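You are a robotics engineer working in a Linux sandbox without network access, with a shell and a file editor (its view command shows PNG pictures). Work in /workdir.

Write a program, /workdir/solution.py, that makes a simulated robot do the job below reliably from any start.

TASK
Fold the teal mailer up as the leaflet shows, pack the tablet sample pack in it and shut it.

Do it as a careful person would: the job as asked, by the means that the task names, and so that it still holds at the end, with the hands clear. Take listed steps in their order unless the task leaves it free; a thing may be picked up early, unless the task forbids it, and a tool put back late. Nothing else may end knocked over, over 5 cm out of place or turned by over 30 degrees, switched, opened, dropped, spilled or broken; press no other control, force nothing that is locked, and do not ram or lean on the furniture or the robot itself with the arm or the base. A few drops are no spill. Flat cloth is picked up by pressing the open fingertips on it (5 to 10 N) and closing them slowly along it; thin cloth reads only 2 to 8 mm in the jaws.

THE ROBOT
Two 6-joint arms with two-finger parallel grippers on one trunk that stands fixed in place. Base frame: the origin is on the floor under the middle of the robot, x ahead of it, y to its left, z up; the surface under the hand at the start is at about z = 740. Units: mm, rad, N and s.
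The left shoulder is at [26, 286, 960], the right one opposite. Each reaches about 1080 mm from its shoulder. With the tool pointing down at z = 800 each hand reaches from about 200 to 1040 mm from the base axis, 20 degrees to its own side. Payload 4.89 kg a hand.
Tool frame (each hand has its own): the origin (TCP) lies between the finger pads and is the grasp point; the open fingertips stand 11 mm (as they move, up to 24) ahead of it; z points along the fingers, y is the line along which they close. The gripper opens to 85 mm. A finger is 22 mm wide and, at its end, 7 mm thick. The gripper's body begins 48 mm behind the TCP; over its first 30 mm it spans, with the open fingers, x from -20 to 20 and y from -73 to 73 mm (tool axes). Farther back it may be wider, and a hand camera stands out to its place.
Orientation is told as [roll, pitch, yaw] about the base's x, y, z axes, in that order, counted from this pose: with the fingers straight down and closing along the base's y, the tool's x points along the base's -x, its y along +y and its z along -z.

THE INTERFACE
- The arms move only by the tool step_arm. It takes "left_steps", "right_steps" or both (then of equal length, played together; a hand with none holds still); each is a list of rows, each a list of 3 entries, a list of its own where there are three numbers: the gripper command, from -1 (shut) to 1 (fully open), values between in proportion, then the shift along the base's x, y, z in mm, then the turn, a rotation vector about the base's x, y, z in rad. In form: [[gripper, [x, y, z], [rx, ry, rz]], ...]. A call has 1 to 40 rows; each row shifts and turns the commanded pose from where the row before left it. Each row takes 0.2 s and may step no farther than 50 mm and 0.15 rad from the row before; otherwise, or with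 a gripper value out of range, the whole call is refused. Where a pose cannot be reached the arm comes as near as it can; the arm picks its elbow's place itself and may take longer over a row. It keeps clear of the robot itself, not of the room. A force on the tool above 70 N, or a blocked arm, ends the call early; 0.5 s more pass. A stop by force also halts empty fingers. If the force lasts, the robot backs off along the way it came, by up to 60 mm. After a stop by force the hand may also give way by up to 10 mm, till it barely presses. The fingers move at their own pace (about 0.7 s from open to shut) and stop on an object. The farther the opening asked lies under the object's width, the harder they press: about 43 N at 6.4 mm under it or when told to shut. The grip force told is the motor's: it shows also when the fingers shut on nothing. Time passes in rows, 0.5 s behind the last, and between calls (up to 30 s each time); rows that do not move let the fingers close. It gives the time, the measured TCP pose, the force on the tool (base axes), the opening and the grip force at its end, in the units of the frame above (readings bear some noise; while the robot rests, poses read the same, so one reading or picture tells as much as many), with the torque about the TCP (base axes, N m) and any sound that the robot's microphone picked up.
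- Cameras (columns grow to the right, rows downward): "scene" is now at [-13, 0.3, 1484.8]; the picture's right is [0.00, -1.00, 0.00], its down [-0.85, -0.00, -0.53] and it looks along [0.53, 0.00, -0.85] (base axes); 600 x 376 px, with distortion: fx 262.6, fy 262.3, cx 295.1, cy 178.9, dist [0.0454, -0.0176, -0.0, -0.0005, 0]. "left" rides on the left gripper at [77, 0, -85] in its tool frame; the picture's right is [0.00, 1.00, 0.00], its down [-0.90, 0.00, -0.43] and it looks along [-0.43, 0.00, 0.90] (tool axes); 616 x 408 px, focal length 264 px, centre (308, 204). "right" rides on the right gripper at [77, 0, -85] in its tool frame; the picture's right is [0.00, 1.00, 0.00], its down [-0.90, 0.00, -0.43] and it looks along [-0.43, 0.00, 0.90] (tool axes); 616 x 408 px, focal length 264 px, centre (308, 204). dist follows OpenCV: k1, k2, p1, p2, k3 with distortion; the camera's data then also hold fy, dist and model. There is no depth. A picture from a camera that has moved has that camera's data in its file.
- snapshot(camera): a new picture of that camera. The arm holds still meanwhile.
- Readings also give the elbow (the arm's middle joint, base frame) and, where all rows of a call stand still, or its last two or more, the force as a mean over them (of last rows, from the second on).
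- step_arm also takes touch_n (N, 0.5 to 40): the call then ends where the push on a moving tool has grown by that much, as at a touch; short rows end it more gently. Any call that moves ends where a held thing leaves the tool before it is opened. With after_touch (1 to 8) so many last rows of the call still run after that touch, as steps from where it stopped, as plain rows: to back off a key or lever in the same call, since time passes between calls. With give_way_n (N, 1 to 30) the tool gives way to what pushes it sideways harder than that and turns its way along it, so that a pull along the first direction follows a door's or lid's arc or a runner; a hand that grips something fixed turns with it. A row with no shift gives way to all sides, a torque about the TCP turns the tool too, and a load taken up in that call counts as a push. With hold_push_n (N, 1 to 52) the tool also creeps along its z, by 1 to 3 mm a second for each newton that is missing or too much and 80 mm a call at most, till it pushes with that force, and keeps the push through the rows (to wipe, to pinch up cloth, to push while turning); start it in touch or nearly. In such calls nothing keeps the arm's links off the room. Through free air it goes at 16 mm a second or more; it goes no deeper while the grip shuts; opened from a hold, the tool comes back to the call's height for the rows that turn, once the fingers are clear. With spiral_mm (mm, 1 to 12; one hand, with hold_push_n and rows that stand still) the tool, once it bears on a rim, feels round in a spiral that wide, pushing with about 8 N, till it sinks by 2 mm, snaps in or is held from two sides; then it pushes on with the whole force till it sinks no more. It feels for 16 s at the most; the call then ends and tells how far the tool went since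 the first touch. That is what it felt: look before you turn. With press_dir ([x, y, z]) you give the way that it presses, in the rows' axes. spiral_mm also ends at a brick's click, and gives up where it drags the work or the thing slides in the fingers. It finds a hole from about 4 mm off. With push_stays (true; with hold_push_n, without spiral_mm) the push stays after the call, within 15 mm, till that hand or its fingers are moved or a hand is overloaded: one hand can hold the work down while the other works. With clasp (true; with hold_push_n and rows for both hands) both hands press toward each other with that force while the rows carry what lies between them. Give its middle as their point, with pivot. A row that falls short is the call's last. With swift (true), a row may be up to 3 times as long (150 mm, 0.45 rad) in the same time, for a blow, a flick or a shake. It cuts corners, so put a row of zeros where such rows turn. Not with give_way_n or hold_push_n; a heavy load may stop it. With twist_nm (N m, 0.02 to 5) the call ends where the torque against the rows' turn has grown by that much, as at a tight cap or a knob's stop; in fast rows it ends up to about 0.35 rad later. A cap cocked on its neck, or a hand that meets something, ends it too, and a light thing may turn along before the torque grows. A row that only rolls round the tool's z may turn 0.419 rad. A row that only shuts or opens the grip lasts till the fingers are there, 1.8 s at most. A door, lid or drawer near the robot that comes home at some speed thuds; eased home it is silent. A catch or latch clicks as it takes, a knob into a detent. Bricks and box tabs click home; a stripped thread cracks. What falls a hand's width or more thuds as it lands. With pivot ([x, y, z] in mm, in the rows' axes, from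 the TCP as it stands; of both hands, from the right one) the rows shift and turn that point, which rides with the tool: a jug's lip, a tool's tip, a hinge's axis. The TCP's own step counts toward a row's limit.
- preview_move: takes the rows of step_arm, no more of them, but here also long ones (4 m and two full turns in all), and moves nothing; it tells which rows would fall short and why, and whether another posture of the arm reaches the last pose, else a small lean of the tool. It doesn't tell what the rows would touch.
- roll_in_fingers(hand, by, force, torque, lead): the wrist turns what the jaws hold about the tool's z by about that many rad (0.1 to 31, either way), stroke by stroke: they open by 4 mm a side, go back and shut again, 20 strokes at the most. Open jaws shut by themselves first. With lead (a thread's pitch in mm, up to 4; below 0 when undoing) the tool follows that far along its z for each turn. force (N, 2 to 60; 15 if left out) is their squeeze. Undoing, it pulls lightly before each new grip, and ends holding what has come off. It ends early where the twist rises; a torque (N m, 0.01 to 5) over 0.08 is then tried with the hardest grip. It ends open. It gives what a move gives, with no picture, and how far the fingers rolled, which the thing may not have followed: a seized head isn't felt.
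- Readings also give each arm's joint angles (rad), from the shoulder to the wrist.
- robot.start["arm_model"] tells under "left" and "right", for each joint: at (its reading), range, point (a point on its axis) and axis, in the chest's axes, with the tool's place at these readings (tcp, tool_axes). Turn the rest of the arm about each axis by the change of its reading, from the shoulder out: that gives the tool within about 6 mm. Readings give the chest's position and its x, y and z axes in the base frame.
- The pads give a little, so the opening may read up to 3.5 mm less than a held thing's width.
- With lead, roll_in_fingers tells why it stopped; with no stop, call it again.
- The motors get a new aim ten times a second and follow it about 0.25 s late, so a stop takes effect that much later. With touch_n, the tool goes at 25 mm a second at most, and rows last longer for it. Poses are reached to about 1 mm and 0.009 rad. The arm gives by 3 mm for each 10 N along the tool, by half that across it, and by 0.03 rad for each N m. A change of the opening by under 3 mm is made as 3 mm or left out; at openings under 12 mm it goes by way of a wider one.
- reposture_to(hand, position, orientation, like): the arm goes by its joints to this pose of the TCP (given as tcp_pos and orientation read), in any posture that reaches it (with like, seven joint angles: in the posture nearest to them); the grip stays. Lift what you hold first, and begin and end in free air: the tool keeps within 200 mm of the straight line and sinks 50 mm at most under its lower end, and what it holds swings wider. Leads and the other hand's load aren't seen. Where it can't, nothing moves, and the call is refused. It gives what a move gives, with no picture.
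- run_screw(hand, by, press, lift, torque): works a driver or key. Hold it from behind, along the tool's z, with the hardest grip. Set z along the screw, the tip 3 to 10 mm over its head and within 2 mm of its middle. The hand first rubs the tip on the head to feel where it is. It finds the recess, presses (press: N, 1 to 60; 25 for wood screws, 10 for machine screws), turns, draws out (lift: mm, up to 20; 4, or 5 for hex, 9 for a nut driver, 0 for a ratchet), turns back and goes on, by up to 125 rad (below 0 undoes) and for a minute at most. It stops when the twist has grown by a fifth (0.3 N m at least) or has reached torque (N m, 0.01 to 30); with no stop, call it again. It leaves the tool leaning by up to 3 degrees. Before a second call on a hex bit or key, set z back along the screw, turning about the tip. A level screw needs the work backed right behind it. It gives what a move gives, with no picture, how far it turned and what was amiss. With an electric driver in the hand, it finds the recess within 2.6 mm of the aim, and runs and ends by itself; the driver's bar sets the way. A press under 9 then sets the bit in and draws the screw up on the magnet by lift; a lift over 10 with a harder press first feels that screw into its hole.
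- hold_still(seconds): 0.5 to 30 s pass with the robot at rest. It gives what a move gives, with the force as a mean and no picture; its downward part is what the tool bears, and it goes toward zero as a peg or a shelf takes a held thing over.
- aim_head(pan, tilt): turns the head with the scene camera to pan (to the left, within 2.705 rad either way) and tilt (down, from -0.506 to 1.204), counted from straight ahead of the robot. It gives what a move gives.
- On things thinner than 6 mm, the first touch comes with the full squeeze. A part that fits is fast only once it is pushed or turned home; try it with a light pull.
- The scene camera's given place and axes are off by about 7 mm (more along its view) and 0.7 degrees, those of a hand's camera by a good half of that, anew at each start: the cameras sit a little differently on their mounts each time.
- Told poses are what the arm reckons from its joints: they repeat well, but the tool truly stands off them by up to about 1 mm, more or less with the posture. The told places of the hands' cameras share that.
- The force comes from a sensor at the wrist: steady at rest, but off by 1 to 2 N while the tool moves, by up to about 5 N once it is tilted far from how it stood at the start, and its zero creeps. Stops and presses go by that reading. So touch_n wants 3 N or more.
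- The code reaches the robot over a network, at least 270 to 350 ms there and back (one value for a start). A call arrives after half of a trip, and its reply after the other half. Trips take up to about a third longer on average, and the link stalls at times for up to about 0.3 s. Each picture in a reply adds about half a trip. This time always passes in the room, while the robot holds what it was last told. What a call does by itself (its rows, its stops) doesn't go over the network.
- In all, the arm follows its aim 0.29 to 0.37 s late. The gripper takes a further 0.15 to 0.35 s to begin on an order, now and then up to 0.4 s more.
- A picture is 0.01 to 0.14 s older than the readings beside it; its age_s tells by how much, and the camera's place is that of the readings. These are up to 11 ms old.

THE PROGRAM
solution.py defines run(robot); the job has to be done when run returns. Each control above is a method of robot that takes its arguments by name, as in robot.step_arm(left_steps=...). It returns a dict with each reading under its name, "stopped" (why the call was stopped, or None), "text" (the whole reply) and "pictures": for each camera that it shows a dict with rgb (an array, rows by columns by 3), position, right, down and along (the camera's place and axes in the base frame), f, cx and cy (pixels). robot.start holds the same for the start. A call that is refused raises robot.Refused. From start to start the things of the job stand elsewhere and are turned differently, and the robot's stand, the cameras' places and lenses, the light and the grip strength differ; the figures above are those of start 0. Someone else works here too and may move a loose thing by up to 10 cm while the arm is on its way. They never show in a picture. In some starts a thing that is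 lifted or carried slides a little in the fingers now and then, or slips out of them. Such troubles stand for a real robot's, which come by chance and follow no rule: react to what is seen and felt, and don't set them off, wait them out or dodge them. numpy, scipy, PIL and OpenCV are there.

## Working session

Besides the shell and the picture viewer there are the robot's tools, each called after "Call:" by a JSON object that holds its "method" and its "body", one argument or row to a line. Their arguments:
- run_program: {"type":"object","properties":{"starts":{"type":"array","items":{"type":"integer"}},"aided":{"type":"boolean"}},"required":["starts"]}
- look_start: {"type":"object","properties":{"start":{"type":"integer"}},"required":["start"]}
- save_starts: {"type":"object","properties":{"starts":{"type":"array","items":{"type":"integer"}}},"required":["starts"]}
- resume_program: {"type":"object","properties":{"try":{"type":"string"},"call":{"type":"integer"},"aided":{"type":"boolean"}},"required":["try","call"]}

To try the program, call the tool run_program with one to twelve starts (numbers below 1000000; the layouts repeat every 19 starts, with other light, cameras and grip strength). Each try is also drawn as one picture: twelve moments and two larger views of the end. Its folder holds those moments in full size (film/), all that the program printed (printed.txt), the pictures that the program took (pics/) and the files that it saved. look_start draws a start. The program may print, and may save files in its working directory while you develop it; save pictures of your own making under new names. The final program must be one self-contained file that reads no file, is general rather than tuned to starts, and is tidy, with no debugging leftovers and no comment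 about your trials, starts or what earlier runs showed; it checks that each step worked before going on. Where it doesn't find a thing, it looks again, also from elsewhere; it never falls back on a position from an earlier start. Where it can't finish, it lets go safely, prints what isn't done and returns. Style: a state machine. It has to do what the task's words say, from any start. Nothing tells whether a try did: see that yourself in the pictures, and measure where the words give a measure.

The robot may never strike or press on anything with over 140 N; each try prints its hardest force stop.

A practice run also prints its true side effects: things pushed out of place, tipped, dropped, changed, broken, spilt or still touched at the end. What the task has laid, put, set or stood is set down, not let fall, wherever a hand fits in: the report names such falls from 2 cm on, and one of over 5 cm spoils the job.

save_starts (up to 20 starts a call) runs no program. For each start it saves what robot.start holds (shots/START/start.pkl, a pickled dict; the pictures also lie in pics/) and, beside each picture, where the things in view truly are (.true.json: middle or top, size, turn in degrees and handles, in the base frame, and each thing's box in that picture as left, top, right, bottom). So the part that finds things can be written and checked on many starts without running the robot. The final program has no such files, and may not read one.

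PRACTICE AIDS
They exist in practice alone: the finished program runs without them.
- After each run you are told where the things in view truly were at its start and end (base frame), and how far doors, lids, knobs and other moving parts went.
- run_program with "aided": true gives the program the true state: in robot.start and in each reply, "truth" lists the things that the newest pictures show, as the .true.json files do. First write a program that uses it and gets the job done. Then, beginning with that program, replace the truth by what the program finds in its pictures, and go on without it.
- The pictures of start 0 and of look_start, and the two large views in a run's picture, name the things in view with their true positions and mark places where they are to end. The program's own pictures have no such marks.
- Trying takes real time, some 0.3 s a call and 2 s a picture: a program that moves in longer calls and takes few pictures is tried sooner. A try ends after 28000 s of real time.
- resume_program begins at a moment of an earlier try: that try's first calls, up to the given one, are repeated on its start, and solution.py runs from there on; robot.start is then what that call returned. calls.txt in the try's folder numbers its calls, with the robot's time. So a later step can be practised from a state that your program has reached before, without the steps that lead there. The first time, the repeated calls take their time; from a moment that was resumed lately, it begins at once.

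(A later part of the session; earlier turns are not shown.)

```bash
cd /workdir && ls && wc -l parts/*.py sim/*.py && cat parts/motion.py
```

```text
__pycache__
build.py
lib0.py
parts
pics
runs
shots
sim
solution.py
start0
tmp
    44 parts/aid.py
   441 parts/folds.py
   285 parts/job.py
   175 parts/motion.py
   127 parts/plan.py
   355 parts/vision.py
    16 sim/dev.py
   228 sim/local.py
    12 sim/m1.py
    10 sim/m2.py
    16 sim/p1.py
     8 sim/p2.py
     6 sim/t0.py
     7 sim/t1.py
     4 sim/t2.py
    10 sim/t3.py
     6 sim/t4.py
    15 sim/v1.py
    21 sim/vdev.py
    77 sim/world.py
  1863 total
import re
from collections import Counter, namedtuple
from contextlib import suppress

import cv2
import numpy as np
from scipy.linalg import block_diag
from scipy.spatial.transform import Rotation

HANDS = ("left", "right")
X, Y, Z = np.eye(3)
TOOL_DOWN = np.diag([-1.0, 1.0, -1.0])
OPEN = 85.0
STIFFNESS = 2.3            # N for each mm that a hand is told to go into a surface
FAST, STEADY, SLOW, CREEP = 50.0, 20.0, 8.0, 3.0   # mm a row


class Trouble(Exception):
    """A step did not go as planned."""


def sin(degrees):
    return np.sin(np.radians(degrees))


def cos(degrees):
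    return np.cos(np.radians(degrees))


def vec(*values):
    return np.array(values, float)


def unit(v):
    return np.asarray(v, float) / np.linalg.norm(v)


def turn(axis, degrees):
    return cv2.Rodrigues(np.radians(degrees) * np.asarray(axis, float))[0]


def wrap(degrees):
    return (degrees + 180.0) % 360.0 - 180.0


def steps(first, last, most):
    """Evenly spaced values from first to last, no farther apart than most."""
    return np.linspace(first, last, int(np.ceil(abs(last - first) / most)) + 1)


def leaning(toward, degrees):
    """The direction of a tool that points down with its wrist leaning toward a side."""
    return -sin(degrees) * unit(toward) - cos(degrees) * Z


def fingertip_reach(opening):
    """How far the fingertips stand ahead of the TCP."""
    return np.sqrt(57.5 ** 2 - (opening / 2 - 5.7) ** 2) - 33.6


Pose = namedtuple("Pose", "tcp axes opening pace")


class Frame:
    """An upright frame on the table; poses of the hands are given in it."""

    def __init__(self, origin, yaw):
        self.origin, self.yaw, self.axes = np.array(origin, float), wrap(yaw), turn(Z, yaw)

    def point(self, local):
        return self.origin + np.asarray(local, float) @ self.axes.T

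    def local(self, point):
        return (np.asarray(point, float) - self.origin) @ self.axes

    def near(self, frame, distance, degrees):
        return np.linalg.norm(frame.origin - self.origin) < distance and abs(wrap(frame.yaw - self.yaw)) < degrees

    def tips(self, point, along, camera, opening=0.0, pace=FAST, finger=None, against=None):
        """The pose with the middle between the fingertips at point.

        finger: the pad's end of the finger on that side is at point instead.
        against: the shut fingertips touch a surface with this normal at point.
        """
        z = unit(along)
        x = unit(camera - z * np.dot(camera, z))
        y = np.cross(z, x)
        tip = np.array(point, float)
        if finger is not None:
            tip -= y * np.sign(y @ finger) * opening / 2
        if against is not None:
            tip += against * (11 * abs(x @ against) + (7 + opening / 2) * abs(y @ against))
        tcp = self.point(tip - z * fingertip_reach(opening))
        return Pose(tcp, self.axes @ np.column_stack([x, y, z]), opening, pace)


def shifted(pose, by, pace=None, opening=None):
    return Pose(pose.tcp + by, pose.axes, pose.opening if opening is None else opening, pace or pose.pace)


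class Arms:
    """Turns lists of poses into rows of step_arm and keeps the commanded poses."""

    FREE_YAW = {"left": -30.0, "right": 30.0}   # the middle of each wrist's range

    def __init__(self, robot):
        self.robot, self.reading, self.clicks = robot, robot.start, 0
        self.pose = {hand: self.measured(hand) for hand in HANDS}

    def read(self, reading):
        self.reading = reading
        self.clicks += (reading.get("heard") or "").count("click")

    def measured(self, hand):
        axes = Rotation.from_euler("xyz", self.reading[hand + "_orientation"]).as_matrix() @ TOOL_DOWN
        return Pose(np.array(self.reading[hand + "_tcp_pos"], float), axes, min(OPEN, self.width(hand)), FAST)

    def width(self, hand):
        return self.reading[hand + "_gripper_width"]

    def force(self, hand):
        return np.array(self.reading[hand + "_contact_force"], float)

    def lean_and_yaw(self, hand, axes):
        """Splits an orientation into a lean from straight down and a yaw within the wrist's range."""
        axis = np.cross(-Z, axes[:, 2])
        lean = axis / max(np.linalg.norm(axis), 1e-9) * np.arccos(np.clip(-axes[2, 2], -1, 1))
        flat = cv2.Rodrigues(-lean)[0] @ axes @ TOOL_DOWN
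        middle = self.FREE_YAW[hand]
        return np.append(lean, np.radians(middle + wrap(np.degrees(np.arctan2(flat[1, 0], flat[0, 0])) - middle)))

    def refine(self, hand, way):
        """One pose for each row of the way."""
        poses, last = [], self.pose[hand]
        for pose in way:
            a, b = self.lean_and_yaw(hand, last.axes), self.lean_and_yaw(hand, pose.axes)
            count = max(1, np.linalg.norm(pose.tcp - last.tcp) / (pose.pace * 0.999), np.linalg.norm(b - a) / 0.149)
            for share in np.linspace(0, 1, int(np.ceil(count)) + 1)[1:]:
                angles = a + share * (b - a)
                axes = cv2.Rodrigues(angles[:3])[0] @ turn(Z, np.degrees(angles[3])) @ TOOL_DOWN
                poses.append(pose._replace(tcp=last.tcp + share * (pose.tcp - last.tcp), axes=axes))
            last = pose
        return poses

    def rows(self, hand, poses):
        rows = []
        for pose in poses:
            last, self.pose[hand] = self.pose[hand], pose
            rows.append([float(2 * pose.opening / OPEN - 1), (pose.tcp - last.tcp).tolist(),
                         Rotation.from_matrix(pose.axes @ last.axes.T).as_rotvec().tolist()])
        return rows

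    def move(self, ways, holding=None):
        """Plays the ways, {hand: poses}, together. holding names a hand that must keep its load."""
        left = {hand: self.refine(hand, ways.get(hand) or [self.pose[hand]]) for hand in HANDS}
        moving = list(ways)
        while any(left.values()):
            count = min(40, max(map(len, left.values())))
            poses = {hand: (own + (own[-1:] or [self.pose[hand]]) * count)[:count] for hand, own in left.items()}
            self.read(self.robot.step_arm(**{hand + "_steps": self.rows(hand, poses[hand]) for hand in moving}))
            stop = self.reading["stopped"]
            if not stop:
                left = {hand: own[count:] for hand, own in left.items()}
                continue
            row = re.search(r"row (\d+)", stop)
            done = int(row.group(1)) - 1 if row else count - 1
            for hand in HANDS:
                self.pose[hand] = self.measured(hand)._replace(opening=poses[hand][done].opening)
            if "left the tool" not in stop or holding and holding + " hand" in stop:
                raise Trouble(stop)
            left = {hand: self.refine(hand, left[hand][done:] or poses[hand][-1:]) for hand in HANDS}
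            moving = HANDS

    def wait(self, seconds):
        self.read(self.robot.hold_still(seconds=seconds))
```

```bash
cd /workdir && cat parts/folds.py
```

```text
from motion import *

CARD = 2.8
HALF = CARD / 2
SIDE = {"left": -1, "right": 1}


def other(hand):
    return HANDS[hand == "left"]


class Flap:
    """A chain of panels that turns up from the table, in the mailer's frame."""

    def __init__(self, hinge, outward, *lengths):
        self.hinge, self.outward, self.lengths = vec(*hinge, HALF), vec(*outward), lengths

    def along(self, angle):
        return cos(angle) * self.outward + sin(angle) * Z

    def outer_normal(self, angle):
        return sin(angle) * self.outward - cos(angle) * Z

    def edge(self, *bends):
        """The free edge, on the outer face, with the creases bent by these angles."""
        angles = np.cumsum(bends)
        end = self.hinge + sum(length * self.along(a) for length, a in zip(self.lengths, angles))
        return end + HALF * self.outer_normal(angles[-1])


def between(keys, most):
    """Rows of numbers from key to key, so that none changes by more than most."""
    keys = np.array(keys, float)
    rows = [keys[0]]
    for a, b in zip(keys, keys[1:]):
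        rows += list(np.linspace(a, b, int(np.ceil(np.abs(b - a).max() / most)) + 1)[1:])
    return rows


class Folds:
    """The motions that fold the mailer; self.box is its frame."""

    def __init__(self, arms):
        self.arms, self.box = arms, None

    def log(self, tag):
        pass

    def over(self, hand, pose, height):
        """The way to a pose: up to this height over the table, across, and down."""
        level = self.box.origin[2] + height + 24
        now = self.arms.pose[hand]
        way = [shifted(now, Z * (level - now.tcp[2]), FAST)] if now.tcp[2] < level - 1 else []
        return way + [shifted(pose, Z * max(0.0, level - pose.tcp[2]), FAST), shifted(pose, 0, FAST)]

    def pressing(self, spot, along, camera, opening=0.0):
        """The pose that just touches the flat blank at a spot."""
        return self.box.tips(vec(*spot, CARD), along, camera, opening, against=Z)

    def press(self, hand, pose, force, height):
        """The way to hold the blank down."""
        near = shifted(pose, 7 * Z)
        return self.over(hand, near, height) + [near, shifted(pose, -Z * force / STIFFNESS, CREEP + 1)]

    def lift_off(self, hand, height=40):
        return [shifted(self.arms.pose[hand], Z * height, STEADY)]

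    def edge_pad(self, flap, camera, angle, beyond, pace, lift=0.0):
        """The pose with one finger's pad beyond the edge of a flap that is bent by angle."""
        point = flap.hinge + (lift - HALF) * Z + (flap.lengths[0] + beyond) * flap.along(angle)
        return self.box.tips(point, leaning(flap.outward, 6), camera, 40, pace, finger=flap.outward)

    def crease(self, hand, flap, camera, angle, push):
        """Bends a flat flap up by the friction of a pad on its edge, so that it stays off the table."""
        def pad(*place):
            return self.edge_pad(flap, camera, *place)

        self.arms.move({hand: [pad(0, 7, CREEP)] + [pad(0, 7, CREEP, -3)] * 2})
        self.log('table')
        level = np.clip(self.arms.measured(hand).tcp[2] - pad(0, 7, CREEP).tcp[2], -3, 3) - 0.3
        self.arms.move({hand: [pad(0, 7, CREEP, level)] + [pad(0, -3, CREEP, level)] * 2})
        self.log('edge')
        edge = np.clip(self.box.axes @ flap.outward @ (self.arms.measured(hand).tcp - pad(0, 0, CREEP).tcp), -3, 5)
        self.log('%.1f %.1f' % (level, edge))
        way = [pad(0, edge - 0.7 * push, CREEP, level)] * 2
        for a in steps(0, angle, 330 / flap.lengths[0])[1:]:
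            way.append(pad(a, edge - push * min(1, 0.7 + a / angle), SLOW, level))
        self.arms.move({hand: way})
        self.log('creased')
        bent = np.linalg.norm(self.arms.force(hand)) > 6
        self.arms.move({hand: [shifted(pad(angle, 0, SLOW), self.box.axes @ flap.outward * 16), pad(angle / 2, 30, STEADY)]})
        return bent

    def pusher(self, flap, camera, bends, overlap, lean, opening=0.0, pace=STEADY):
        """The pose whose inner finger bears the bent flap from outside, overlap from its edge."""
        slope = max(sum(bends), 90 - lean)
        corner = flap.edge(*bends) - overlap * flap.along(slope)
        tip = corner + 7 * flap.outer_normal(90 - lean)
        return self.box.tips(tip, leaning(flap.outward, lean), camera, opening, pace, finger=-flap.outward)

    def under_edge(self, flap, camera, bends, lean):
        """The way of the shut fingers to just under the raised edge of a flap."""
        edge = flap.edge(*bends) * vec(1, 1, 0) + 1.5 * Z
        def low(beyond, height, pace):
            return self.box.tips(edge + beyond * flap.outward + height * Z, leaning(flap.outward, lean), camera, 0, pace, against=Z)
        return [low(16, 16, STEADY), low(14, 0, SLOW), low(14, 0, SLOW)]

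    def overfold(self, hand, wall, way, depth, seconds):
        """Ends the way with a firm, lasting push on the wall, so that it stays upright afterwards."""
        push = -depth * self.box.axes @ wall.outer_normal(150)
        self.arms.move({hand: way + [shifted(way[-1], push, CREEP)]})
        self.log('over')
        self.arms.wait(seconds)
        self.log('held')

    def front_wall_start(self, hand, camera):
        """The front wall as the hand meets it, the pose beside its edge and that of the hand which holds the blank."""
        wall = Flap((28 * camera[0], -56.5), -Y, 55)
        return wall, self.edge_pad(wall, camera, 0, 7, FAST, 8), self.pressing((22 * camera[0], 12), leaning(Y, 35), Y)

    def raise_front_wall(self, hand, camera, bend):
        wall, beside, holding = self.front_wall_start(hand, camera)
        self.arms.move({other(hand): self.press(other(hand), holding, 30, 60)})
        if bend < 12:
            for push in (6, 7, 8):
                self.arms.move({hand: [shifted(beside, self.box.axes @ wall.outward * 4 + 12 * Z), beside]})
                if self.crease(hand, wall, camera, 48, push):
                    break
            else:
                raise Trouble("the front wall's edge slips off the pad")
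            bend = 16
        self.log('let go')
        way = self.under_edge(wall, camera, [bend], 15)
        keys = [(bend, 8, 15), (bend + 14, 13, 15), (max(90, bend + 14), 12, 15), (136, 11, 15)]
        way += [self.pusher(wall, camera, [a], overlap, lean, pace=12) for a, overlap, lean in between(keys, 12)]
        self.overfold(hand, wall, way, 12, 5)
        way = [self.pusher(wall, camera, [a], 10, 15) for a in (125, 105, 85, 65)]
        self.arms.move({hand: way + [shifted(way[-1], 50 * Z, FAST)]})
        self.arms.move({other(hand): self.lift_off(other(hand))})
        self.log('front up')

    def aside(self, hand, height=150):
        """The pose in which a hand waits on its own side of the mailer."""
        out = SIDE[hand] * X
        return self.box.tips(200 * out - 20 * Y + height * Z, leaning(out, 25), -Y)

    def make_room(self, hand, height=100):
        return self.over(hand, self.aside(hand), height)

    def wall_grip(self, hand, opening=0.0, height=26.0, pace=FAST, box=None, camera=None):
        """The pose of a hand on the front wall, on its own side of the notch."""
        out = SIDE[hand] * X
        return (box or self.box).tips(36 * out - 56.5 * Y + height * Z, -Z, out if camera is None else camera, opening, pace)

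    def above_front_wall(self, hand, camera=None):
        return self.over(hand, shifted(self.wall_grip(hand, 50, 85, camera=camera), self.box.axes @ Y * -6), 85)

    def take_front_wall(self, hand, camera=None):
        def at(forward, opening, height, pace):
            return shifted(self.wall_grip(hand, opening, height, pace, camera=camera), self.box.axes @ Y * -forward)

        self.arms.move({hand: [at(6, 50, 70, STEADY), at(4, 50, 26, STEADY)] + [at(0, 0, 26, SLOW)] * 5})
        self.log('gripped')
        if not 1 < self.arms.width(hand) < 7:
            raise Trouble("the front wall is not between the fingers")

    def leave_front_wall(self, hand):
        pose = self.arms.pose[hand]
        rest = shifted(pose, Z * (self.wall_grip(hand).tcp[2] - pose.tcp[2]), SLOW)
        return [rest] + [shifted(rest, 0, opening=36)] * 3 + [shifted(rest, 62 * Z, STEADY, 36)]

    def pin(self, hand, force=16):
        """The pose in which the hand on the front wall presses the mailer on the table."""
        return shifted(self.wall_grip(hand), -Z * force / STIFFNESS, CREEP)

    def tilt(self, hand, pivot, angle):
        """The way in which the hand on the front wall tips the far side up about a line pivot from the middle."""
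        grip, middle = self.wall_grip(hand, pace=SLOW), self.box.point(SIDE[hand] * pivot * X)
        turns = [turn(self.box.axes @ Y, SIDE[hand] * a) for a in steps(0, angle, 3)]
        return [grip._replace(tcp=middle + t @ (grip.tcp - middle), axes=t @ grip.axes) for t in turns]

    def carry(self, hand, camera, frames):
        """Slides the mailer through these frames by its front wall."""
        self.arms.move({hand: [self.wall_grip(hand, 0, 27, 30, box, camera) for box in frames]})
        self.box = frames[-1]
        self.log('carried')

    def get_under(self, hand, under, pivot, angle):
        """The hand on the front wall tips the mailer up for the other one to reach under it; gives its way back."""
        beside = shifted(under, self.box.axes @ (35 * SIDE[hand] * X + 5 * Z), STEADY)
        tilt = self.tilt(other(hand), pivot, angle)
        self.arms.move({other(hand): tilt, hand: self.over(hand, shifted(beside, 25 * Z), 80) + [beside, shifted(under, 0, SLOW)]})
        self.log('tilted')
        return tilt[::-1]

    def raise_back_wall(self):
        hand, holder, camera = "right", "left", X
        side = Flap((77, 56.5), Y, 55, 134)
        chain = Flap((0, 56.5), Y, 55, 109.5, 47)
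        wall = Flap((-20, 56.5), Y, 55)

        def bearing(back, lid, beside=0.0):
            """The lower finger of the open hand lies under the tuck flap's side edge."""
            slope, twist = back + lid, 0.5 * (back + lid)
            up, lengthwise = -side.outer_normal(twist), side.along(twist)
            along = -sin(57) * X - cos(57) * up
            edge = side.edge(back, lid) + 11 * sin(slope - twist) * side.outer_normal(slope)
            return self.box.tips(edge + 20 * along + beside * X, along, -lengthwise, 60, 30, finger=-up)

        def along(keys):
            return [self.pusher(chain, camera, k[:3], *k[3:], pace=35) for k in between(keys, 10)]

        way = self.get_under(hand, bearing(3.2, 4.4), 126, 9) + self.leave_front_wall(holder)
        self.arms.move({holder: way})
        self.arms.move({holder: self.press(holder, self.pressing((-5, -2), leaning(-X - 0.6 * Y, 30), -X - Y), 32, 75)})
        self.log('under')
        self.arms.move({hand: [bearing(*k) for k in between([(3.2, 4.4), (17, 13), (76, 11)], 8)]})
        self.log('raised')
        way = [bearing(*k) for k in between([(76, 11), (28, 0)], 12)] + [bearing(28, 0, 70), shifted(bearing(28, 0, 90), self.box.axes @ vec(0, 20, 50))]
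        self.arms.move({hand: way})
        behind = self.pusher(chain, camera, [26, 0, 0], 5, 25)
        self.arms.move({hand: [shifted(behind, self.box.axes @ vec(110, 18, 20), FAST), shifted(behind, self.box.axes @ vec(0, 12, 0), FAST)],
                        holder: self.lift_off(holder, 30) + self.press(holder, self.pressing((-180, 0), leaning(-X, 12), -X, 70), 32, 70)[1:]})
        self.log('hold')
        way = along([(26, 0, 0, 10, 25), (45, 4, 1, 20, 25), (76, 11, 3, 22, 25), (102, 11, 3, 22, 25)])
        behind = self.pusher(wall, camera, [102], 7, 28)
        way += [shifted(behind, self.box.axes @ vec(0, -10, 50)), behind]
        way += [self.pusher(wall, camera, [a], 7, lean, pace=12) for a, lean in between([(106, 28), (136, 14)], 8)]
        self.overfold(hand, wall, way, 22, 8)
        way = [self.pusher(wall, camera, [a], 7, lean) for a, lean in between([(136, 14), (105, 28), (95, 45)], 10)]
        way.append(shifted(way[-1], self.box.axes @ vec(0, 70, 30), FAST))
        self.arms.move({hand: way})
        self.log('back up')
        self.arms.move({hand: [shifted(way[-1], self.box.axes @ vec(230, 70, 60), FAST), self.aside(hand)],
                        holder: self.make_room(holder)})

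    def ear_way(self, hand, end):
        """The way that swings an ear in; end is 1 for the back one and -1 for the front one."""
        out = SIDE[hand] * X

        def at(angle, gap=0.0, height=None, pace=14):
            normal = sin(angle) * out + cos(angle) * end * Y
            radius = np.interp(angle, [0, 60, 150], [42, 40, 34])
            height = np.interp(angle, [-30, 90, 150], [12, 20, 12]) if height is None else height
            point = 90 * out + 56.5 * end * Y + radius * (cos(angle) * out - sin(angle) * end * Y) + height * Z
            point += normal * (HALF + gap + 11 * abs(cos(angle)) + 5 * abs(sin(angle)))
            return self.box.tips(point, leaning(out, 48), -Y, 0, pace)

        first = -36 if end > 0 else -12
        start = at(first, 12, pace=FAST)
        clear = shifted(start, self.box.axes @ (45 * out + 60 * Z))
        there = [clear, start] + [at(a) for a in steps(first, 154, 14)] + [at(154)] * 16
        back = [at(a, 0, 12, 25) for a in (130, 108, 86)] + [at(80, 45, 28, FAST)]
        return there, back

    def right_back_wall(self, hand):
        """Pushes the back wall upright again, so that its ears stay below the sides' tops."""
        out = SIDE[hand] * X

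        def at(beside, behind, pace):
            return self.box.tips((76 + beside) * out + (56.5 + HALF + 11 + behind) * Y + 34 * Z, leaning(out + 0.3 * Y, 58), -Y, 0, pace)

        self.arms.move({hand: [at(110, 22, FAST), at(0, 20, STEADY), at(0, -2, SLOW)] + [at(0, -2, SLOW)] * 12})
        self.log('nudged')
        self.arms.move({hand: [at(0, 20, SLOW), at(110, 22, FAST)]})

    def fold_ears(self, hand):
        for end in (1, -1):
            there, back = self.ear_way(hand, end)
            self.arms.move({hand: there})
            self.log('ear')
            self.arms.move({hand: back})
        self.arms.move({hand: [self.aside(hand)]})
        self.log('ears')

    def span(self, first, second, camera, pace=STEADY):
        """The pose with a fingertip at each of two points, the tool square to them and to camera."""
        line = second - first
        along = unit(np.cross(camera, line))
        along *= -np.sign(along[2])
        return self.box.tips((first + second) / 2, along, camera, np.linalg.norm(line), pace)

    def roll_side(self, hand):
        holder, out, camera = other(hand), SIDE[hand] * X, -Y
        chain = Flap((93 * SIDE[hand], 0), out, 55, 7, 51.5)
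        self.arms.move({holder: self.get_under(hand, self.pusher(chain, camera, (9.5, 2, 2), 18, 50), 100, 6) + [self.pin(holder, 20)]})
        self.log('under')
        keys = [(9.5, 2, 2, 18, 50), (18, 8, 7, 18, 50), (50, 8, 7, 16, 50), (90, 8, 7, 16, 40), (92, 40, 12, 16, 35)]
        self.arms.move({hand: [self.pusher(chain, camera, k[:3], *k[3:], pace=18) for k in between(keys, 9)]})
        self.log('outer up')
        self.roll_inner_wall(hand)

    def roll_inner_wall(self, hand):
        """Rolls the inner wall over the ears, lets its tabs ride over the floor and seats them in their slots."""
        out, camera = SIDE[hand] * X, -Y
        chain = Flap((93 * SIDE[hand], 0), out, 55, 7, 51.5)

        def at(angle, radius, back, height):
            hinge = 93 * out + (55 + HALF) * Z + 7 * chain.along(90 + min(angle, 90))
            tip = hinge + radius * chain.along(90 + angle) + HALF * chain.outer_normal(90 + angle)
            return self.span(tip, (93 + HALF + back) * out + height * Z, camera, 12)

        def pinch(opening, height, pace=CREEP):
            return self.box.tips((93 + HALF - max(opening, 9.8) / 2) * out + height * Z, -Z, camera, opening, pace)

        keys = [(58, 28, 16, 58), (75, 20, 10, 46), (95, 18, 2, 38), (115, 22, 0, 32), (135, 34, 0, 24), (150, 46, 0, 14)]
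        self.arms.move({hand: [at(*k) for k in between(keys, 10)]})
        self.log('rolled')
        self.arms.move({hand: [pinch(*k) for k in between([(29, 13), (13, 18)], 4)] + [pinch(9, 18)] * 4})
        self.log('pinched')
        self.arms.move({hand: [pinch(6, 18)] * 3 + [pinch(6, 11)] * 2})
        self.log('seated')
        self.arms.move({hand: [pinch(9, 13)._replace(opening=30)] * 3 + [pinch(9, 70, STEADY)._replace(opening=30)]})
        self.log('side')

    def seat_side(self, hand, along, force):
        """Presses on the top of a rolled side, along mm from its middle, to drive the tabs home."""
        pose = self.box.tips(87 * SIDE[hand] * X + along * Y + 57.8 * Z, -Z, -Y)
        above = shifted(pose, 12 * Z)
        self.arms.move({hand: [above] * 3 + [shifted(pose, -Z * force / STIFFNESS, CREEP)] * 8})
        self.log('pressed')
        self.arms.move({hand: [above._replace(pace=SLOW)]})

    def hold_wall(self, hand, force=22):
        """The way to hold the tray down by the top of a finished side."""
        out = SIDE[hand] * X
        pose = self.box.tips(97 * out - 18 * Y + 56.4 * Z, leaning(out, 22), out)
        near = shifted(pose, 8 * Z)
        push = self.box.axes @ leaning(out, 8) * force / STIFFNESS
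        return self.over(hand, near, 90) + [near, shifted(pose, push, CREEP + 1)]

    def pack_grip(self, pack, camera, opening, height=0.0, pace=FAST):
        return pack.tips((0, 0, 14 + height), -Z, camera, opening, pace)

    def pick_pack(self, hand, pack, camera):
        way = [self.pack_grip(pack, camera, 80, 25, STEADY), self.pack_grip(pack, camera, 80, 0, SLOW)]
        self.arms.move({hand: way + [self.pack_grip(pack, camera, 40)] * 4 + [self.pack_grip(pack, camera, 40, 10, SLOW)]})
        self.log('picked')
        self.check_pack_held(hand)

    def check_pack_held(self, hand):
        if not 47 < self.arms.width(hand) < 56:
            raise Trouble("the pack is not between the fingers")

    def set_pack_down(self, hand, place, camera):
        way = [self.pack_grip(place, camera, 40, 10, 30), self.pack_grip(place, camera, 40, 0, CREEP)]
        self.arms.move({hand: way}, holding=hand)
        self.check_pack_held(hand)
        self.arms.move({hand: [self.pack_grip(place, camera, 75)] * 3 + [self.pack_grip(place, camera, 75, 60, STEADY)]})

    def put_pack_in(self, hand):
        """Carries the pack low to the side of the tray, lifts it just over the wall and sets it on the floor."""
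        def at(beside, back, height, opening, pace):
            point = (SIDE[hand] * beside, back, CARD + 14 + height)
            return self.box.tips(point, leaning(-Y, 4), SIDE[hand] * X, opening, pace)

        way = [at(215, -10, 8, 40, 30), at(170, -30, 8, 40, STEADY), at(168, -30, 66, 40, 30), at(0, -30, 66, 40, 45),
               at(0, 0, 60, 40, STEADY), at(0, 1, 8, 40, 15), at(0, 1, 1.5, 40, CREEP)]
        self.arms.move({hand: way}, holding=hand)
        self.log('down')
        way = [at(0, 1, 1.5, 58, CREEP)] * 4 + [at(0, 1, 20, 58, SLOW), at(0, -4, 45, 58, STEADY), at(0, -50, 75, 58, STEADY)]
        self.arms.move({hand: way + [self.aside(hand)]})
        self.log('packed')

    def lid_axes(self, angle):
        """The lid's hinge, and the directions up along the lid and out of its inner face."""
        return vec(0, 56.5, 55 + HALF), cos(angle) * Z - sin(angle) * Y, -sin(angle) * Z - cos(angle) * Y

    def fold_wing(self, hand, lid):
        """Swings a wing in with the shut fingertips, low down, where the lid bears it."""
        out = SIDE[hand] * X
        hinge, up, front = self.lid_axes(lid)

        def at(angle, gap=0.0, pace=10):
            radius = np.interp(angle, [0, 90, 170], [25, 31, 30])
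            normal = sin(angle) * out - cos(angle) * front
            point = hinge + 82 * out + 40 * up + radius * (cos(angle) * out + sin(angle) * front)
            point += normal * (HALF + gap + 11 * abs(cos(angle)) + 3 * sin(angle))
            point += front * np.interp(angle, [0, 25, 90, 168], [0, 7, 0, -9])
            return self.box.tips(point, leaning(out, 62), -Y, 0, pace)

        start = at(0, 22, FAST)
        way = [shifted(start, self.box.axes @ (70 * out + 40 * Z)), start]
        self.arms.move({hand: way + [at(a) for a in steps(0, 90, 13)]})
        self.log('wing 90')
        self.arms.move({hand: [at(a) for a in steps(90, 168, 13)] + [at(168)] * 20})
        self.log('wing over')
        way = [at(a, 0, 20) for a in (150, 125, 100)] + [at(90, 40, FAST)]
        self.arms.move({hand: way + [self.aside(hand)]})
        self.log('wing')

    def fold_tuck(self, hand, lid):
        camera = SIDE[hand] * X

        def at(lid, tuck, opening, depth=14, pace=STEADY):
            hinge, up, _ = self.lid_axes(lid)
            along = self.lid_axes(lid + tuck)[1]
            return self.box.tips(hinge + 109.5 * up + depth * along, -along, camera, opening, pace)

        above = at(lid, 0, 70, 70, FAST)
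        self.arms.move({hand: self.over(hand, above, 240) + [at(lid, 0, 70)] + [at(lid, 0, 6)] * 4})
        self.log('forked')
        self.arms.move({hand: [at(*k, 6) for k in between([(lid, 0), (-12, 40), (-30, 75), (-32, 94)], 8)]})
        self.log('tuck over')
        way = [at(*k, 6) for k in between([(-32, 94), (-12, 48)], 8)]
        self.arms.move({hand: way + [at(-12, 48, 40)] * 3 + [at(-12, 48, 40, 70)]})
        self.log('tuck')

    def shut_lid(self, hand, lid):
        camera = SIDE[hand] * X

        def on_tuck(lid, tuck, radius=26):
            hinge, up, _ = self.lid_axes(lid)
            _, along, inner = self.lid_axes(lid + tuck)
            return hinge + 109.5 * up + radius * along - HALF * inner

        def on_lid(lid):
            hinge, up, inner = self.lid_axes(lid)
            return hinge + 85 * up - HALF * inner

        def pushing(tuck, opening, pace=SLOW):
            return self.box.tips(on_tuck(lid + 4, tuck), leaning(Y, 28 - lid), camera, opening, pace, finger=-Y)

        def both(lid):
            return self.span(on_tuck(lid, 114), on_lid(lid), camera, 14)

        def on_top(lid, lean, height=0.0, pace=SLOW):
            return self.box.tips(on_lid(lid) + height * Z, leaning(-Y, lean), camera, both(70).opening + 3, pace, finger=Y)

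        start = pushing(40, 50, FAST)
        way = [shifted(start, self.box.axes @ vec(0, -30, 70)), shifted(start, 30 * Z)]
        way += [pushing(a, 50) for a in steps(40, 114, 12)] + [both(lid + 8)] * 3
        self.arms.move({hand: way})
        self.log('cornered')
        self.arms.move({hand: [both(a) for a in steps(lid + 8, 71, 7)]})
        self.log('entered')
        self.arms.move({hand: [on_top(72, 30), on_top(73, 10), on_top(75, -8), on_top(84, -8), on_top(90, -8, -2, CREEP)]})
        self.log('down')
        self.arms.wait(4)
        self.arms.move({hand: [on_top(90, -8, 15, CREEP), on_top(90, -8, 80, STEADY)]})
        self.log('shut')
```

```bash
cd /workdir && cat parts/vision.py
```

```text
from folds import *


CAMERAS = ("scene",) + HANDS
TABLE = 740.0
PACK = vec(110, 52, 28)
CELL = 5.0
GRID = np.stack(np.meshgrid(np.arange(50, 1200, CELL), np.arange(-800, 700, CELL)), -1)


def mailer_panels():
    """name: (parent, point on the crease, direction away from it, outline), in the flat blank."""
    def both_sides(*half):
        return list(half) + [(-u, v) for u, v in half[::-1]]

    panels = {"base": (None, (0, 0), (0, 0), both_sides((93, -56.5), (93, 56.5))),
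              "front": ("base", (0, -56.5), (0, -1), both_sides((90, -111), (90, -56.5))),
              "back": ("base", (0, 56.5), (0, 1), both_sides((90, 56.5), (90, 111.5))),
              "lid": ("back", (0, 111.5), (0, 1), both_sides((82, 111.5), (82, 221))),
              "tuck": ("lid", (0, 221), (0, 1), both_sides((77, 221), (77, 248), (71, 262), (57, 268)))}
    ear = [(90, 59), (141.5, 59), (141.5, 93.2), (116, 107.2), (90, 108.9)]
    for hand, side in SIDE.items():
        for name, parent, outline in (
                ("front ear", "front", [(u, -v) for u, v in ear]), ("back ear", "back", ear),
                ("wing", "lid", [(82, 113), (98, 120), (113, 135), (127, 160), (127, 197.4), (82, 213.3)]),
                ("outer", "base", [(93, -57), (148, -57), (148, 57), (93, 57)]),
                ("top", hand + " outer", [(148, -53), (155, -53), (155, 53), (148, 53)]),
                ("inner", hand + " top", [(155, -53), (207, -50.4), (207, 50.4), (155, 53)])):
            panels[hand + " " + name] = (parent, (side * outline[0][0], 0), (side, 0), [(side * u, v) for u, v in outline])
    return panels


class Model:
    """The mailer's shape. A state is x, y, z, yaw and then the bend of each crease."""

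    def __init__(self):
        panels = mailer_panels()
        self.names = list(panels)
        self.creases = [(self.names.index(parent), vec(*point, 0), np.cross(vec(*away, 0), Z))
                        for parent, point, away, _ in list(panels.values())[1:]]
        self.outlines, self.borders, samples = [], [], []
        for index, (*_, outline) in enumerate(panels.values()):
            corners = np.array([(*corner, 0) for corner in outline], float)
            corners = corners[::1 if np.cross(corners[1] - corners[0], corners[2] - corners[1])[2] > 0 else -1]
            edges = np.roll(corners, -1, 0) - corners
            normals = np.array([unit(np.cross(edge, Z)) for edge in edges])
            self.outlines.append(corners)
            self.borders.append((normals, (normals * corners).sum(1)))
            for corner, edge, normal in zip(corners, edges, normals):
                count = int(np.linalg.norm(edge) // 6)
                samples += [(index, corner + edge * (k + 0.5) / count, normal) for k in range(count)]
        self.panel, self.points, self.normals = map(np.array, zip(*samples))
        self.cut = ~np.any([self.within(i, self.points + 0.3 * self.normals) for i in range(len(panels))], 0)

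    def slot(self, name):
        """Where a crease stands in a state."""
        return 3 + self.names.index(name)

    def within(self, index, points):
        normals, offsets = self.borders[index]
        return (points @ normals.T < offsets).all(-1)

    def place(self, state):
        """The turn and shift that take each panel from the flat blank to its place."""
        turns, shifts = [turn(Z, state[3])], [state[:3] + HALF * Z]
        for (parent, point, axis), bend in zip(self.creases, state[4:]):
            turns.append(turns[parent] @ turn(axis, bend))
            shifts.append(shifts[parent] + (turns[parent] - turns[-1]) @ point)
        return np.array(turns), np.array(shifts)

    def edge_points(self, state):
        turns, shifts = self.place(state)
        return np.einsum("nij,nj->ni", turns[self.panel], self.points) + shifts[self.panel]

    def faces(self, state):
        return [corners @ t.T + s for corners, t, s in zip(self.outlines, *self.place(state))]

    def first_hit(self, state, eye, points):
        """How far, as a share of the way from the eye to each point, the sight line first meets another panel."""
        nearest = np.full(len(points), np.inf)
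        for index, (t, s) in enumerate(zip(*self.place(state))):
            start, way = (eye - s) @ t, (points - eye) @ t
            share = -start[2] / np.where(np.abs(way[:, 2]) < 1e-6, 1e-6, way[:, 2])
            hit = self.within(index, start + share[:, None] * way) & (share > 0) & (self.panel != index)
            nearest[hit] = np.minimum(nearest, share)[hit]
        return nearest


def is_teal(rgb):
    r, g, b = np.moveaxis(rgb, -1, 0)
    return (g - r > 0.3 * g + 6) & (np.abs(b - g) < 0.45 * (g - r) + 4)


def is_wood(rgb):
    r, g, b = np.moveaxis(rgb, -1, 0)
    return (r - b > 0.26 * r + 3) & (r > g) & (g > b) & (r > 50)


def is_blue(rgb):
    r, g, b = np.moveaxis(rgb, -1, 0)
    return (b - r > 0.15 * b + 5) & (b - g > 0.1 * b + 3) & (b - g > 0.8 * (g - r))


def mailer_evidence(rgb):
    """1 where the mailer is, -1 where it is not, and less where a hand or an arm may hide it."""
    return np.select([is_teal(rgb), is_wood(rgb), rgb.min(-1) > 150], [1.0, -1.0, -0.3]).astype(np.float32)


def pack_evidence(rgb):
    return np.select([is_blue(rgb), is_wood(rgb) | is_teal(rgb), rgb.max(-1) > 70], [1.0, -1.0, 0.8]).astype(np.float32)


def painted(shape, polygons):
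    """A mask of the convex hulls of these sets of pixels."""
    mask = np.zeros(shape[:2], np.uint8)
    for corners in polygons:
        cv2.fillConvexPoly(mask, cv2.convexHull(np.round(corners * 16).astype(np.int32)), 1, shift=4)
    return mask


def on_grid(points):
    return (points[..., :2] - GRID[0, 0]) / CELL


def pack_corners(pack):
    return pack.point([(u, v, z) for u in (-0.5, 0.5) for v in (-0.5, 0.5) for z in (0, 1)] * PACK)


class View:
    """One picture. mount is the correction of its camera: a shift and a turn (degrees) in its own axes."""

    def __init__(self, camera, picture, mount):
        self.camera, self.mount, self.rgb = camera, mount, np.asarray(picture["rgb"], np.float32)
        self.told = vec(*picture["position"]), np.array([picture[k] for k in ("right", "down", "along")], float).T
        self.focal, self.centre = vec(picture["f"], picture.get("fy", picture["f"])), vec(picture["cx"], picture["cy"])
        self.distortion = picture.get("dist", [0.0] * 5)
        u, _, vt = np.linalg.svd(self.told[1])
        self.told = self.told[0], u @ vt

    @property
    def eye(self):
        return self.told[0] + self.told[1] @ self.mount[:3]

    def project(self, points):
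        seen = (points - self.eye) @ self.told[1] @ turn(self.mount[3:], 1)
        x, y = np.moveaxis(seen[..., :2] / np.maximum(seen[..., 2:], 20), -1, 0).clip(-2, 2)
        (k1, k2, p1, p2, k3), r = self.distortion, x * x + y * y
        gain = 1 + np.polyval([k3, k2, k1, 0], np.minimum(r, 2))
        return self.centre + self.focal * np.stack([x * gain + 2 * p1 * x * y + p2 * (r + 2 * x * x),
                                                    y * gain + 2 * p2 * x * y + p1 * (r + 2 * y * y)], -1)

    def colours(self, pixels):
        return cv2.remap(self.rgb, pixels.astype(np.float32), None, cv2.INTER_LINEAR)

    def from_above(self, level):
        """The picture laid on the grid at this height; black where it shows nothing."""
        return self.colours(self.project(np.dstack([GRID, np.full(GRID.shape[:2], level)])))

    def shadow(self, solids, level):
        """The cells at this height that these convex solids hide."""
        eye = self.eye
        return painted(GRID.shape, [on_grid(eye + (s - eye) * (level - eye[2]) / (s[:, 2:] - eye[2])) for s in solids])


Edges = namedtuple("Edges", "index normal target found missing")


def match_edges(model, state, view, reach):
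    """Looks, up to reach mm from each edge that the view should show, for where the teal ends."""
    turns = model.place(state)[0][model.panel]
    points, outward, face = model.edge_points(state), np.einsum("nij,nj->ni", turns, model.normals), turns[:, :, 2]
    sight = points - view.eye
    sight /= np.linalg.norm(sight, axis=1)[:, None]
    across = np.cross(np.cross(face, outward), sight)
    across *= np.sign((across * outward).sum(1))[:, None] / np.linalg.norm(across, axis=1)[:, None]
    pixels = view.project(points)
    normal = (view.project(points + np.cross(face, outward)) - pixels) @ [[0, 1], [-1, 0]]
    normal /= np.linalg.norm(normal, axis=1)[:, None] + 1e-9
    scale = ((view.project(points + across) - pixels) * normal).sum(1)
    normal, scale = normal * np.sign(scale)[:, None], np.abs(scale)
    facing = (face * sight).sum(1)
    offset = np.where(model.cut, -HALF * np.sign(facing) * (face * across).sum(1), HALF)
    backed = np.isfinite(model.first_hit(state, view.eye, points + 4 * across))
    shown = (model.first_hit(state, view.eye, points) > 0.995) & (np.abs(facing) > 0.15)
    shown &= ((pixels > 4) & (pixels < vec(*view.rgb.shape[1::-1]) - 5)).all(1)
    shown &= ~backed | (-2 * offset * scale > 1.3)
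    index = np.flatnonzero(shown)
    if not len(index):
        return Edges(index, normal[index], pixels[index], np.zeros(0, bool), np.zeros(0, bool))

    window = np.maximum(reach * scale[index], 2.0)[:, None]
    along = np.arange(-np.ceil(window.max()) - 4, np.ceil(window.max()) + 4.1, 0.5)
    start = pixels[index] + normal[index] * (offset * scale)[index, None]
    colours = view.colours(start[:, None] + along[:, None] * normal[index, None])
    tint = colours[..., 1] - colours[..., 0]
    drop = np.roll(tint, 2, 1) - np.roll(tint, -2, 1)
    beyond = np.roll(colours, -8, 1)
    peak = (drop >= np.roll(drop, 1, 1)) & (drop > np.roll(drop, -1, 1)) & (drop > 12) & (np.abs(along) <= window)
    peak &= is_teal(np.roll(colours, 5, 1)) & ~is_teal(np.roll(colours, -3, 1))
    peak &= np.where(backed[index, None], is_teal(np.roll(colours, -14, 1)) | is_teal(beyond), beyond[..., 0] > 50)
    best = np.argmax(peak * np.minimum(drop, 60) / (1 + (along / window) ** 2), 1)
    rows = np.arange(len(index))
    low, mid, high = (drop[rows, (best + k) % len(along)] for k in (-1, 0, 1))
    shift = along[best] + 0.25 * (high - low) / np.maximum(2 * mid - low - high, 1e-3)
    found = peak[rows, best]
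    middle = colours[:, len(along) // 2]
    return Edges(index, normal[index], pixels[index] + normal[index] * shift[:, None], found,
                 ~found & (is_teal(middle) | is_wood(middle)))


def fit(model, views, state, spread, mounts, mount_weight, reaches=(16, 12, 8, 5, 3, 2, 2)):
    """The state and camera mounts that lay the model's edges on the pictures' edges, and how firm they are."""
    def residuals(values):
        mounts.flat = values[len(state):]
        points = model.edge_points(values[:len(state)])
        return np.concatenate([((view.project(points[e.index]) - e.target) * e.normal).sum(1)[e.found]
                               for view, e in zip(views, edges)])

    first = np.append(state, mounts)
    values, prior = first.copy(), block_diag(np.diag(spread ** -2.0), mount_weight)
    for reach in reaches:
        edges = [match_edges(model, values[:len(state)], view, reach) for view in views]
        for _ in range(3):
            error = residuals(values)
            slopes = np.column_stack([(residuals(values + 0.01 * e) - error) / 0.01 for e in np.eye(len(values))])
            weight = 1 / (1 + (error / (0.25 * reach)) ** 2) / (0.5 * reach) ** 2
            firmness = slopes.T @ (slopes * weight[:, None]) + prior
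            values -= np.linalg.solve(firmness, slopes.T @ (weight * error) + prior @ (values - first))
        residuals(values)
    return values[:len(state)], np.linalg.inv(firmness)


class Sight:
    """Keeps what the cameras have told: the mailer's state, the pack's place and their own mounts."""

    MOUNT_SPREAD = vec(7, 7, 10, 0.7, 0.7, 0.7, *[4, 4, 4, 0.4, 0.4, 0.4] * 2)

    def __init__(self, robot):
        self.robot, self.model, self.pack, self.views = robot, Model(), None, []
        self.mounts, self.mount_weight = np.zeros((len(CAMERAS), 6)), np.diag(self.MOUNT_SPREAD ** -2)
        self.state = vec(*GRID.mean((0, 1)), TABLE, 0, *[0] * len(self.model.creases))

    @property
    def box(self):
        return Frame(self.state[:3], self.state[3])

    @box.setter
    def box(self, frame):
        self.state[:4] = *frame.origin, frame.yaw

    def bend(self, name):
        return self.state[self.model.slot(name)]

    def expect(self, bends):
        for name, bend in bends.items():
            self.state[self.model.slot(name)] = bend

    def snap(self, cameras=CAMERAS):
        self.views = [View(camera, self.robot.snapshot(camera=camera)["pictures"][camera], self.mounts[CAMERAS.index(camera)])
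                      for camera in cameras]
        return self.views

    def search(self, view, distance, degrees):
        """The state in which the mailer, shifted and turned up to so much, best covers the teal in a view."""
        level, (column, row) = self.state[2], np.round(on_grid(self.state)).astype(int)
        evidence, best = mailer_evidence(view.from_above(level)), (-np.inf, None)
        shifts = GRID - GRID[row, column]
        for yaw in steps(-degrees, degrees, 4):
            state = self.state + np.eye(len(self.state))[3] * yaw
            shadow = view.shadow(self.model.faces(state), level).astype(np.float32)
            score = cv2.filter2D(evidence, -1, shadow, anchor=(int(column), int(row)), borderType=cv2.BORDER_CONSTANT)
            score[np.linalg.norm(shifts, axis=-1) > distance] = -np.inf
            state[:2] += shifts.reshape(-1, 2)[score.argmax()]
            best = max(best, (score.max(), state), key=lambda found: found[0])
        return best[1]

    def support(self, views, state, reach=2.5):
        """How many of the edge points that should show are there, and how many are not."""
        edges = [match_edges(self.model, state, view, reach) for view in views]
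        return sum(e.found.sum() for e in edges), sum(e.missing.sum() for e in edges)

    def choose(self, views, state, names, options):
        """The state with those bends of the named creases, out of the options, that agree best with the views."""
        def agreement(trial):
            faces, (found, missing) = self.model.faces(trial), self.support(views, trial, 4)
            covered = sum((e * painted(e.shape, map(view.project, faces))).sum() for view, e in zip(views, evidence))
            return covered / 40 + found - missing

        evidence, trials = [mailer_evidence(view.rgb) for view in views], np.tile(state, (len(options), 1))
        trials[:, [self.model.slot(name) for name in names]] = np.reshape(options, (len(options), -1))
        return max(trials, key=agreement)

    def refined(self, views, state, doubts):
        for names, options in doubts:
            state = self.choose(views, state, names, options)
        spread = np.append(vec(10, 10, 0.01, 4), np.where(np.abs(state[4:]) < 0.5, 1.0, 3.0))
        spread[[self.model.slot(name) for names, _ in doubts for name in names]] = 8
        mounts = self.mounts.copy()
        state, _ = fit(self.model, views, state, spread, self.mounts, self.mount_weight)
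        found, missing = self.support(views, state)
        self.mounts[:] = mounts
        return state, found, missing

    def look(self, cameras=CAMERAS, doubts=()):
        """Finds the mailer anew. doubts: (creases, their possible bends) for what has just been folded."""
        views = self.snap(cameras)
        results = [self.refined(views, self.state, doubts)]
        state, found, missing = results[0]
        if missing > 0.1 * found or found < 60:
            results.append(self.refined(views, self.search(views[0], 150, 48), doubts))
        state, found, missing = max(results, key=lambda result: result[1] - result[2])
        self.note(state, found, missing, len(results))
        if missing > 0.35 * found or found < 40:
            raise Trouble("the mailer does not show as expected")
        self.state = state

    def note(self, *a):
        pass

    def calibrate(self, views):
        """Finds the flat blank, and with it how the cameras truly sit."""
        self.mounts[:] = 0
        spread = np.append(vec(20, 20, 1, 5), np.full(len(self.model.creases), 0.01))
        state, doubt = fit(self.model, views, self.search(views[0], 900, 180), spread, self.mounts,
                           np.diag(self.MOUNT_SPREAD ** -2), (24, 20, 16, 12, 8, 5, 3, 2, 2))
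        for view in views:
            found, missing = self.support([view], state)
            self.note(state, found, missing, view.camera)
            if missing > 0.25 * found or found < 50:
                raise Trouble("the views of the flat blank do not agree")
        self.state, self.mount_weight = state, np.linalg.inv(doubt[len(state):, len(state):])

    def find_pack(self, view, level, near=None):
        """The pack's frame, lying at this height, or None. near: a point within 200 mm of it."""
        def cover(place):
            mask = painted(evidence.shape, [view.project(pack_corners(Frame((*place[:2], level), place[2])))])
            return mask, (evidence * mask).sum()

        evidence, best = pack_evidence(view.rgb), (0.0, None)
        blue = cv2.dilate(is_blue(view.from_above(level + PACK[2] / 2)).astype(np.uint8), np.ones((3, 3), np.uint8))
        _, _, stats, middles = cv2.connectedComponentsWithStats(blue)
        areas = stats[:, cv2.CC_STAT_AREA] * CELL ** 2
        for middle in GRID[0, 0] + CELL * middles[(areas > 1500) & (areas < 16000)]:
            if near is not None and np.linalg.norm(middle - near[:2]) > 200:
                continue
            place = max((vec(*middle, yaw) for yaw in range(0, 180, 15)), key=lambda p: cover(p)[1])
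            for stride in [8] * 5 + [4, 4, 4, 2, 2, 2, 1, 1, 1, 0.5, 0.5]:
                place = max([place] + [place + stride * sign * e for e in np.eye(3) for sign in (-1, 1)], key=lambda p: cover(p)[1])
            mask, _ = cover(place)
            if mask.sum() > 100:
                rim = cv2.dilate(mask, np.ones((9, 9), np.uint8)) > cv2.dilate(mask, np.ones((3, 3), np.uint8))
                score = evidence[mask > 0].mean() - evidence[rim].mean()
                best = max(best, (score, Frame((*place[:2], level), place[2])), key=lambda found: found[0])
        self.score = best[0]
        return best[1] if best[0] > 1.1 else None
```

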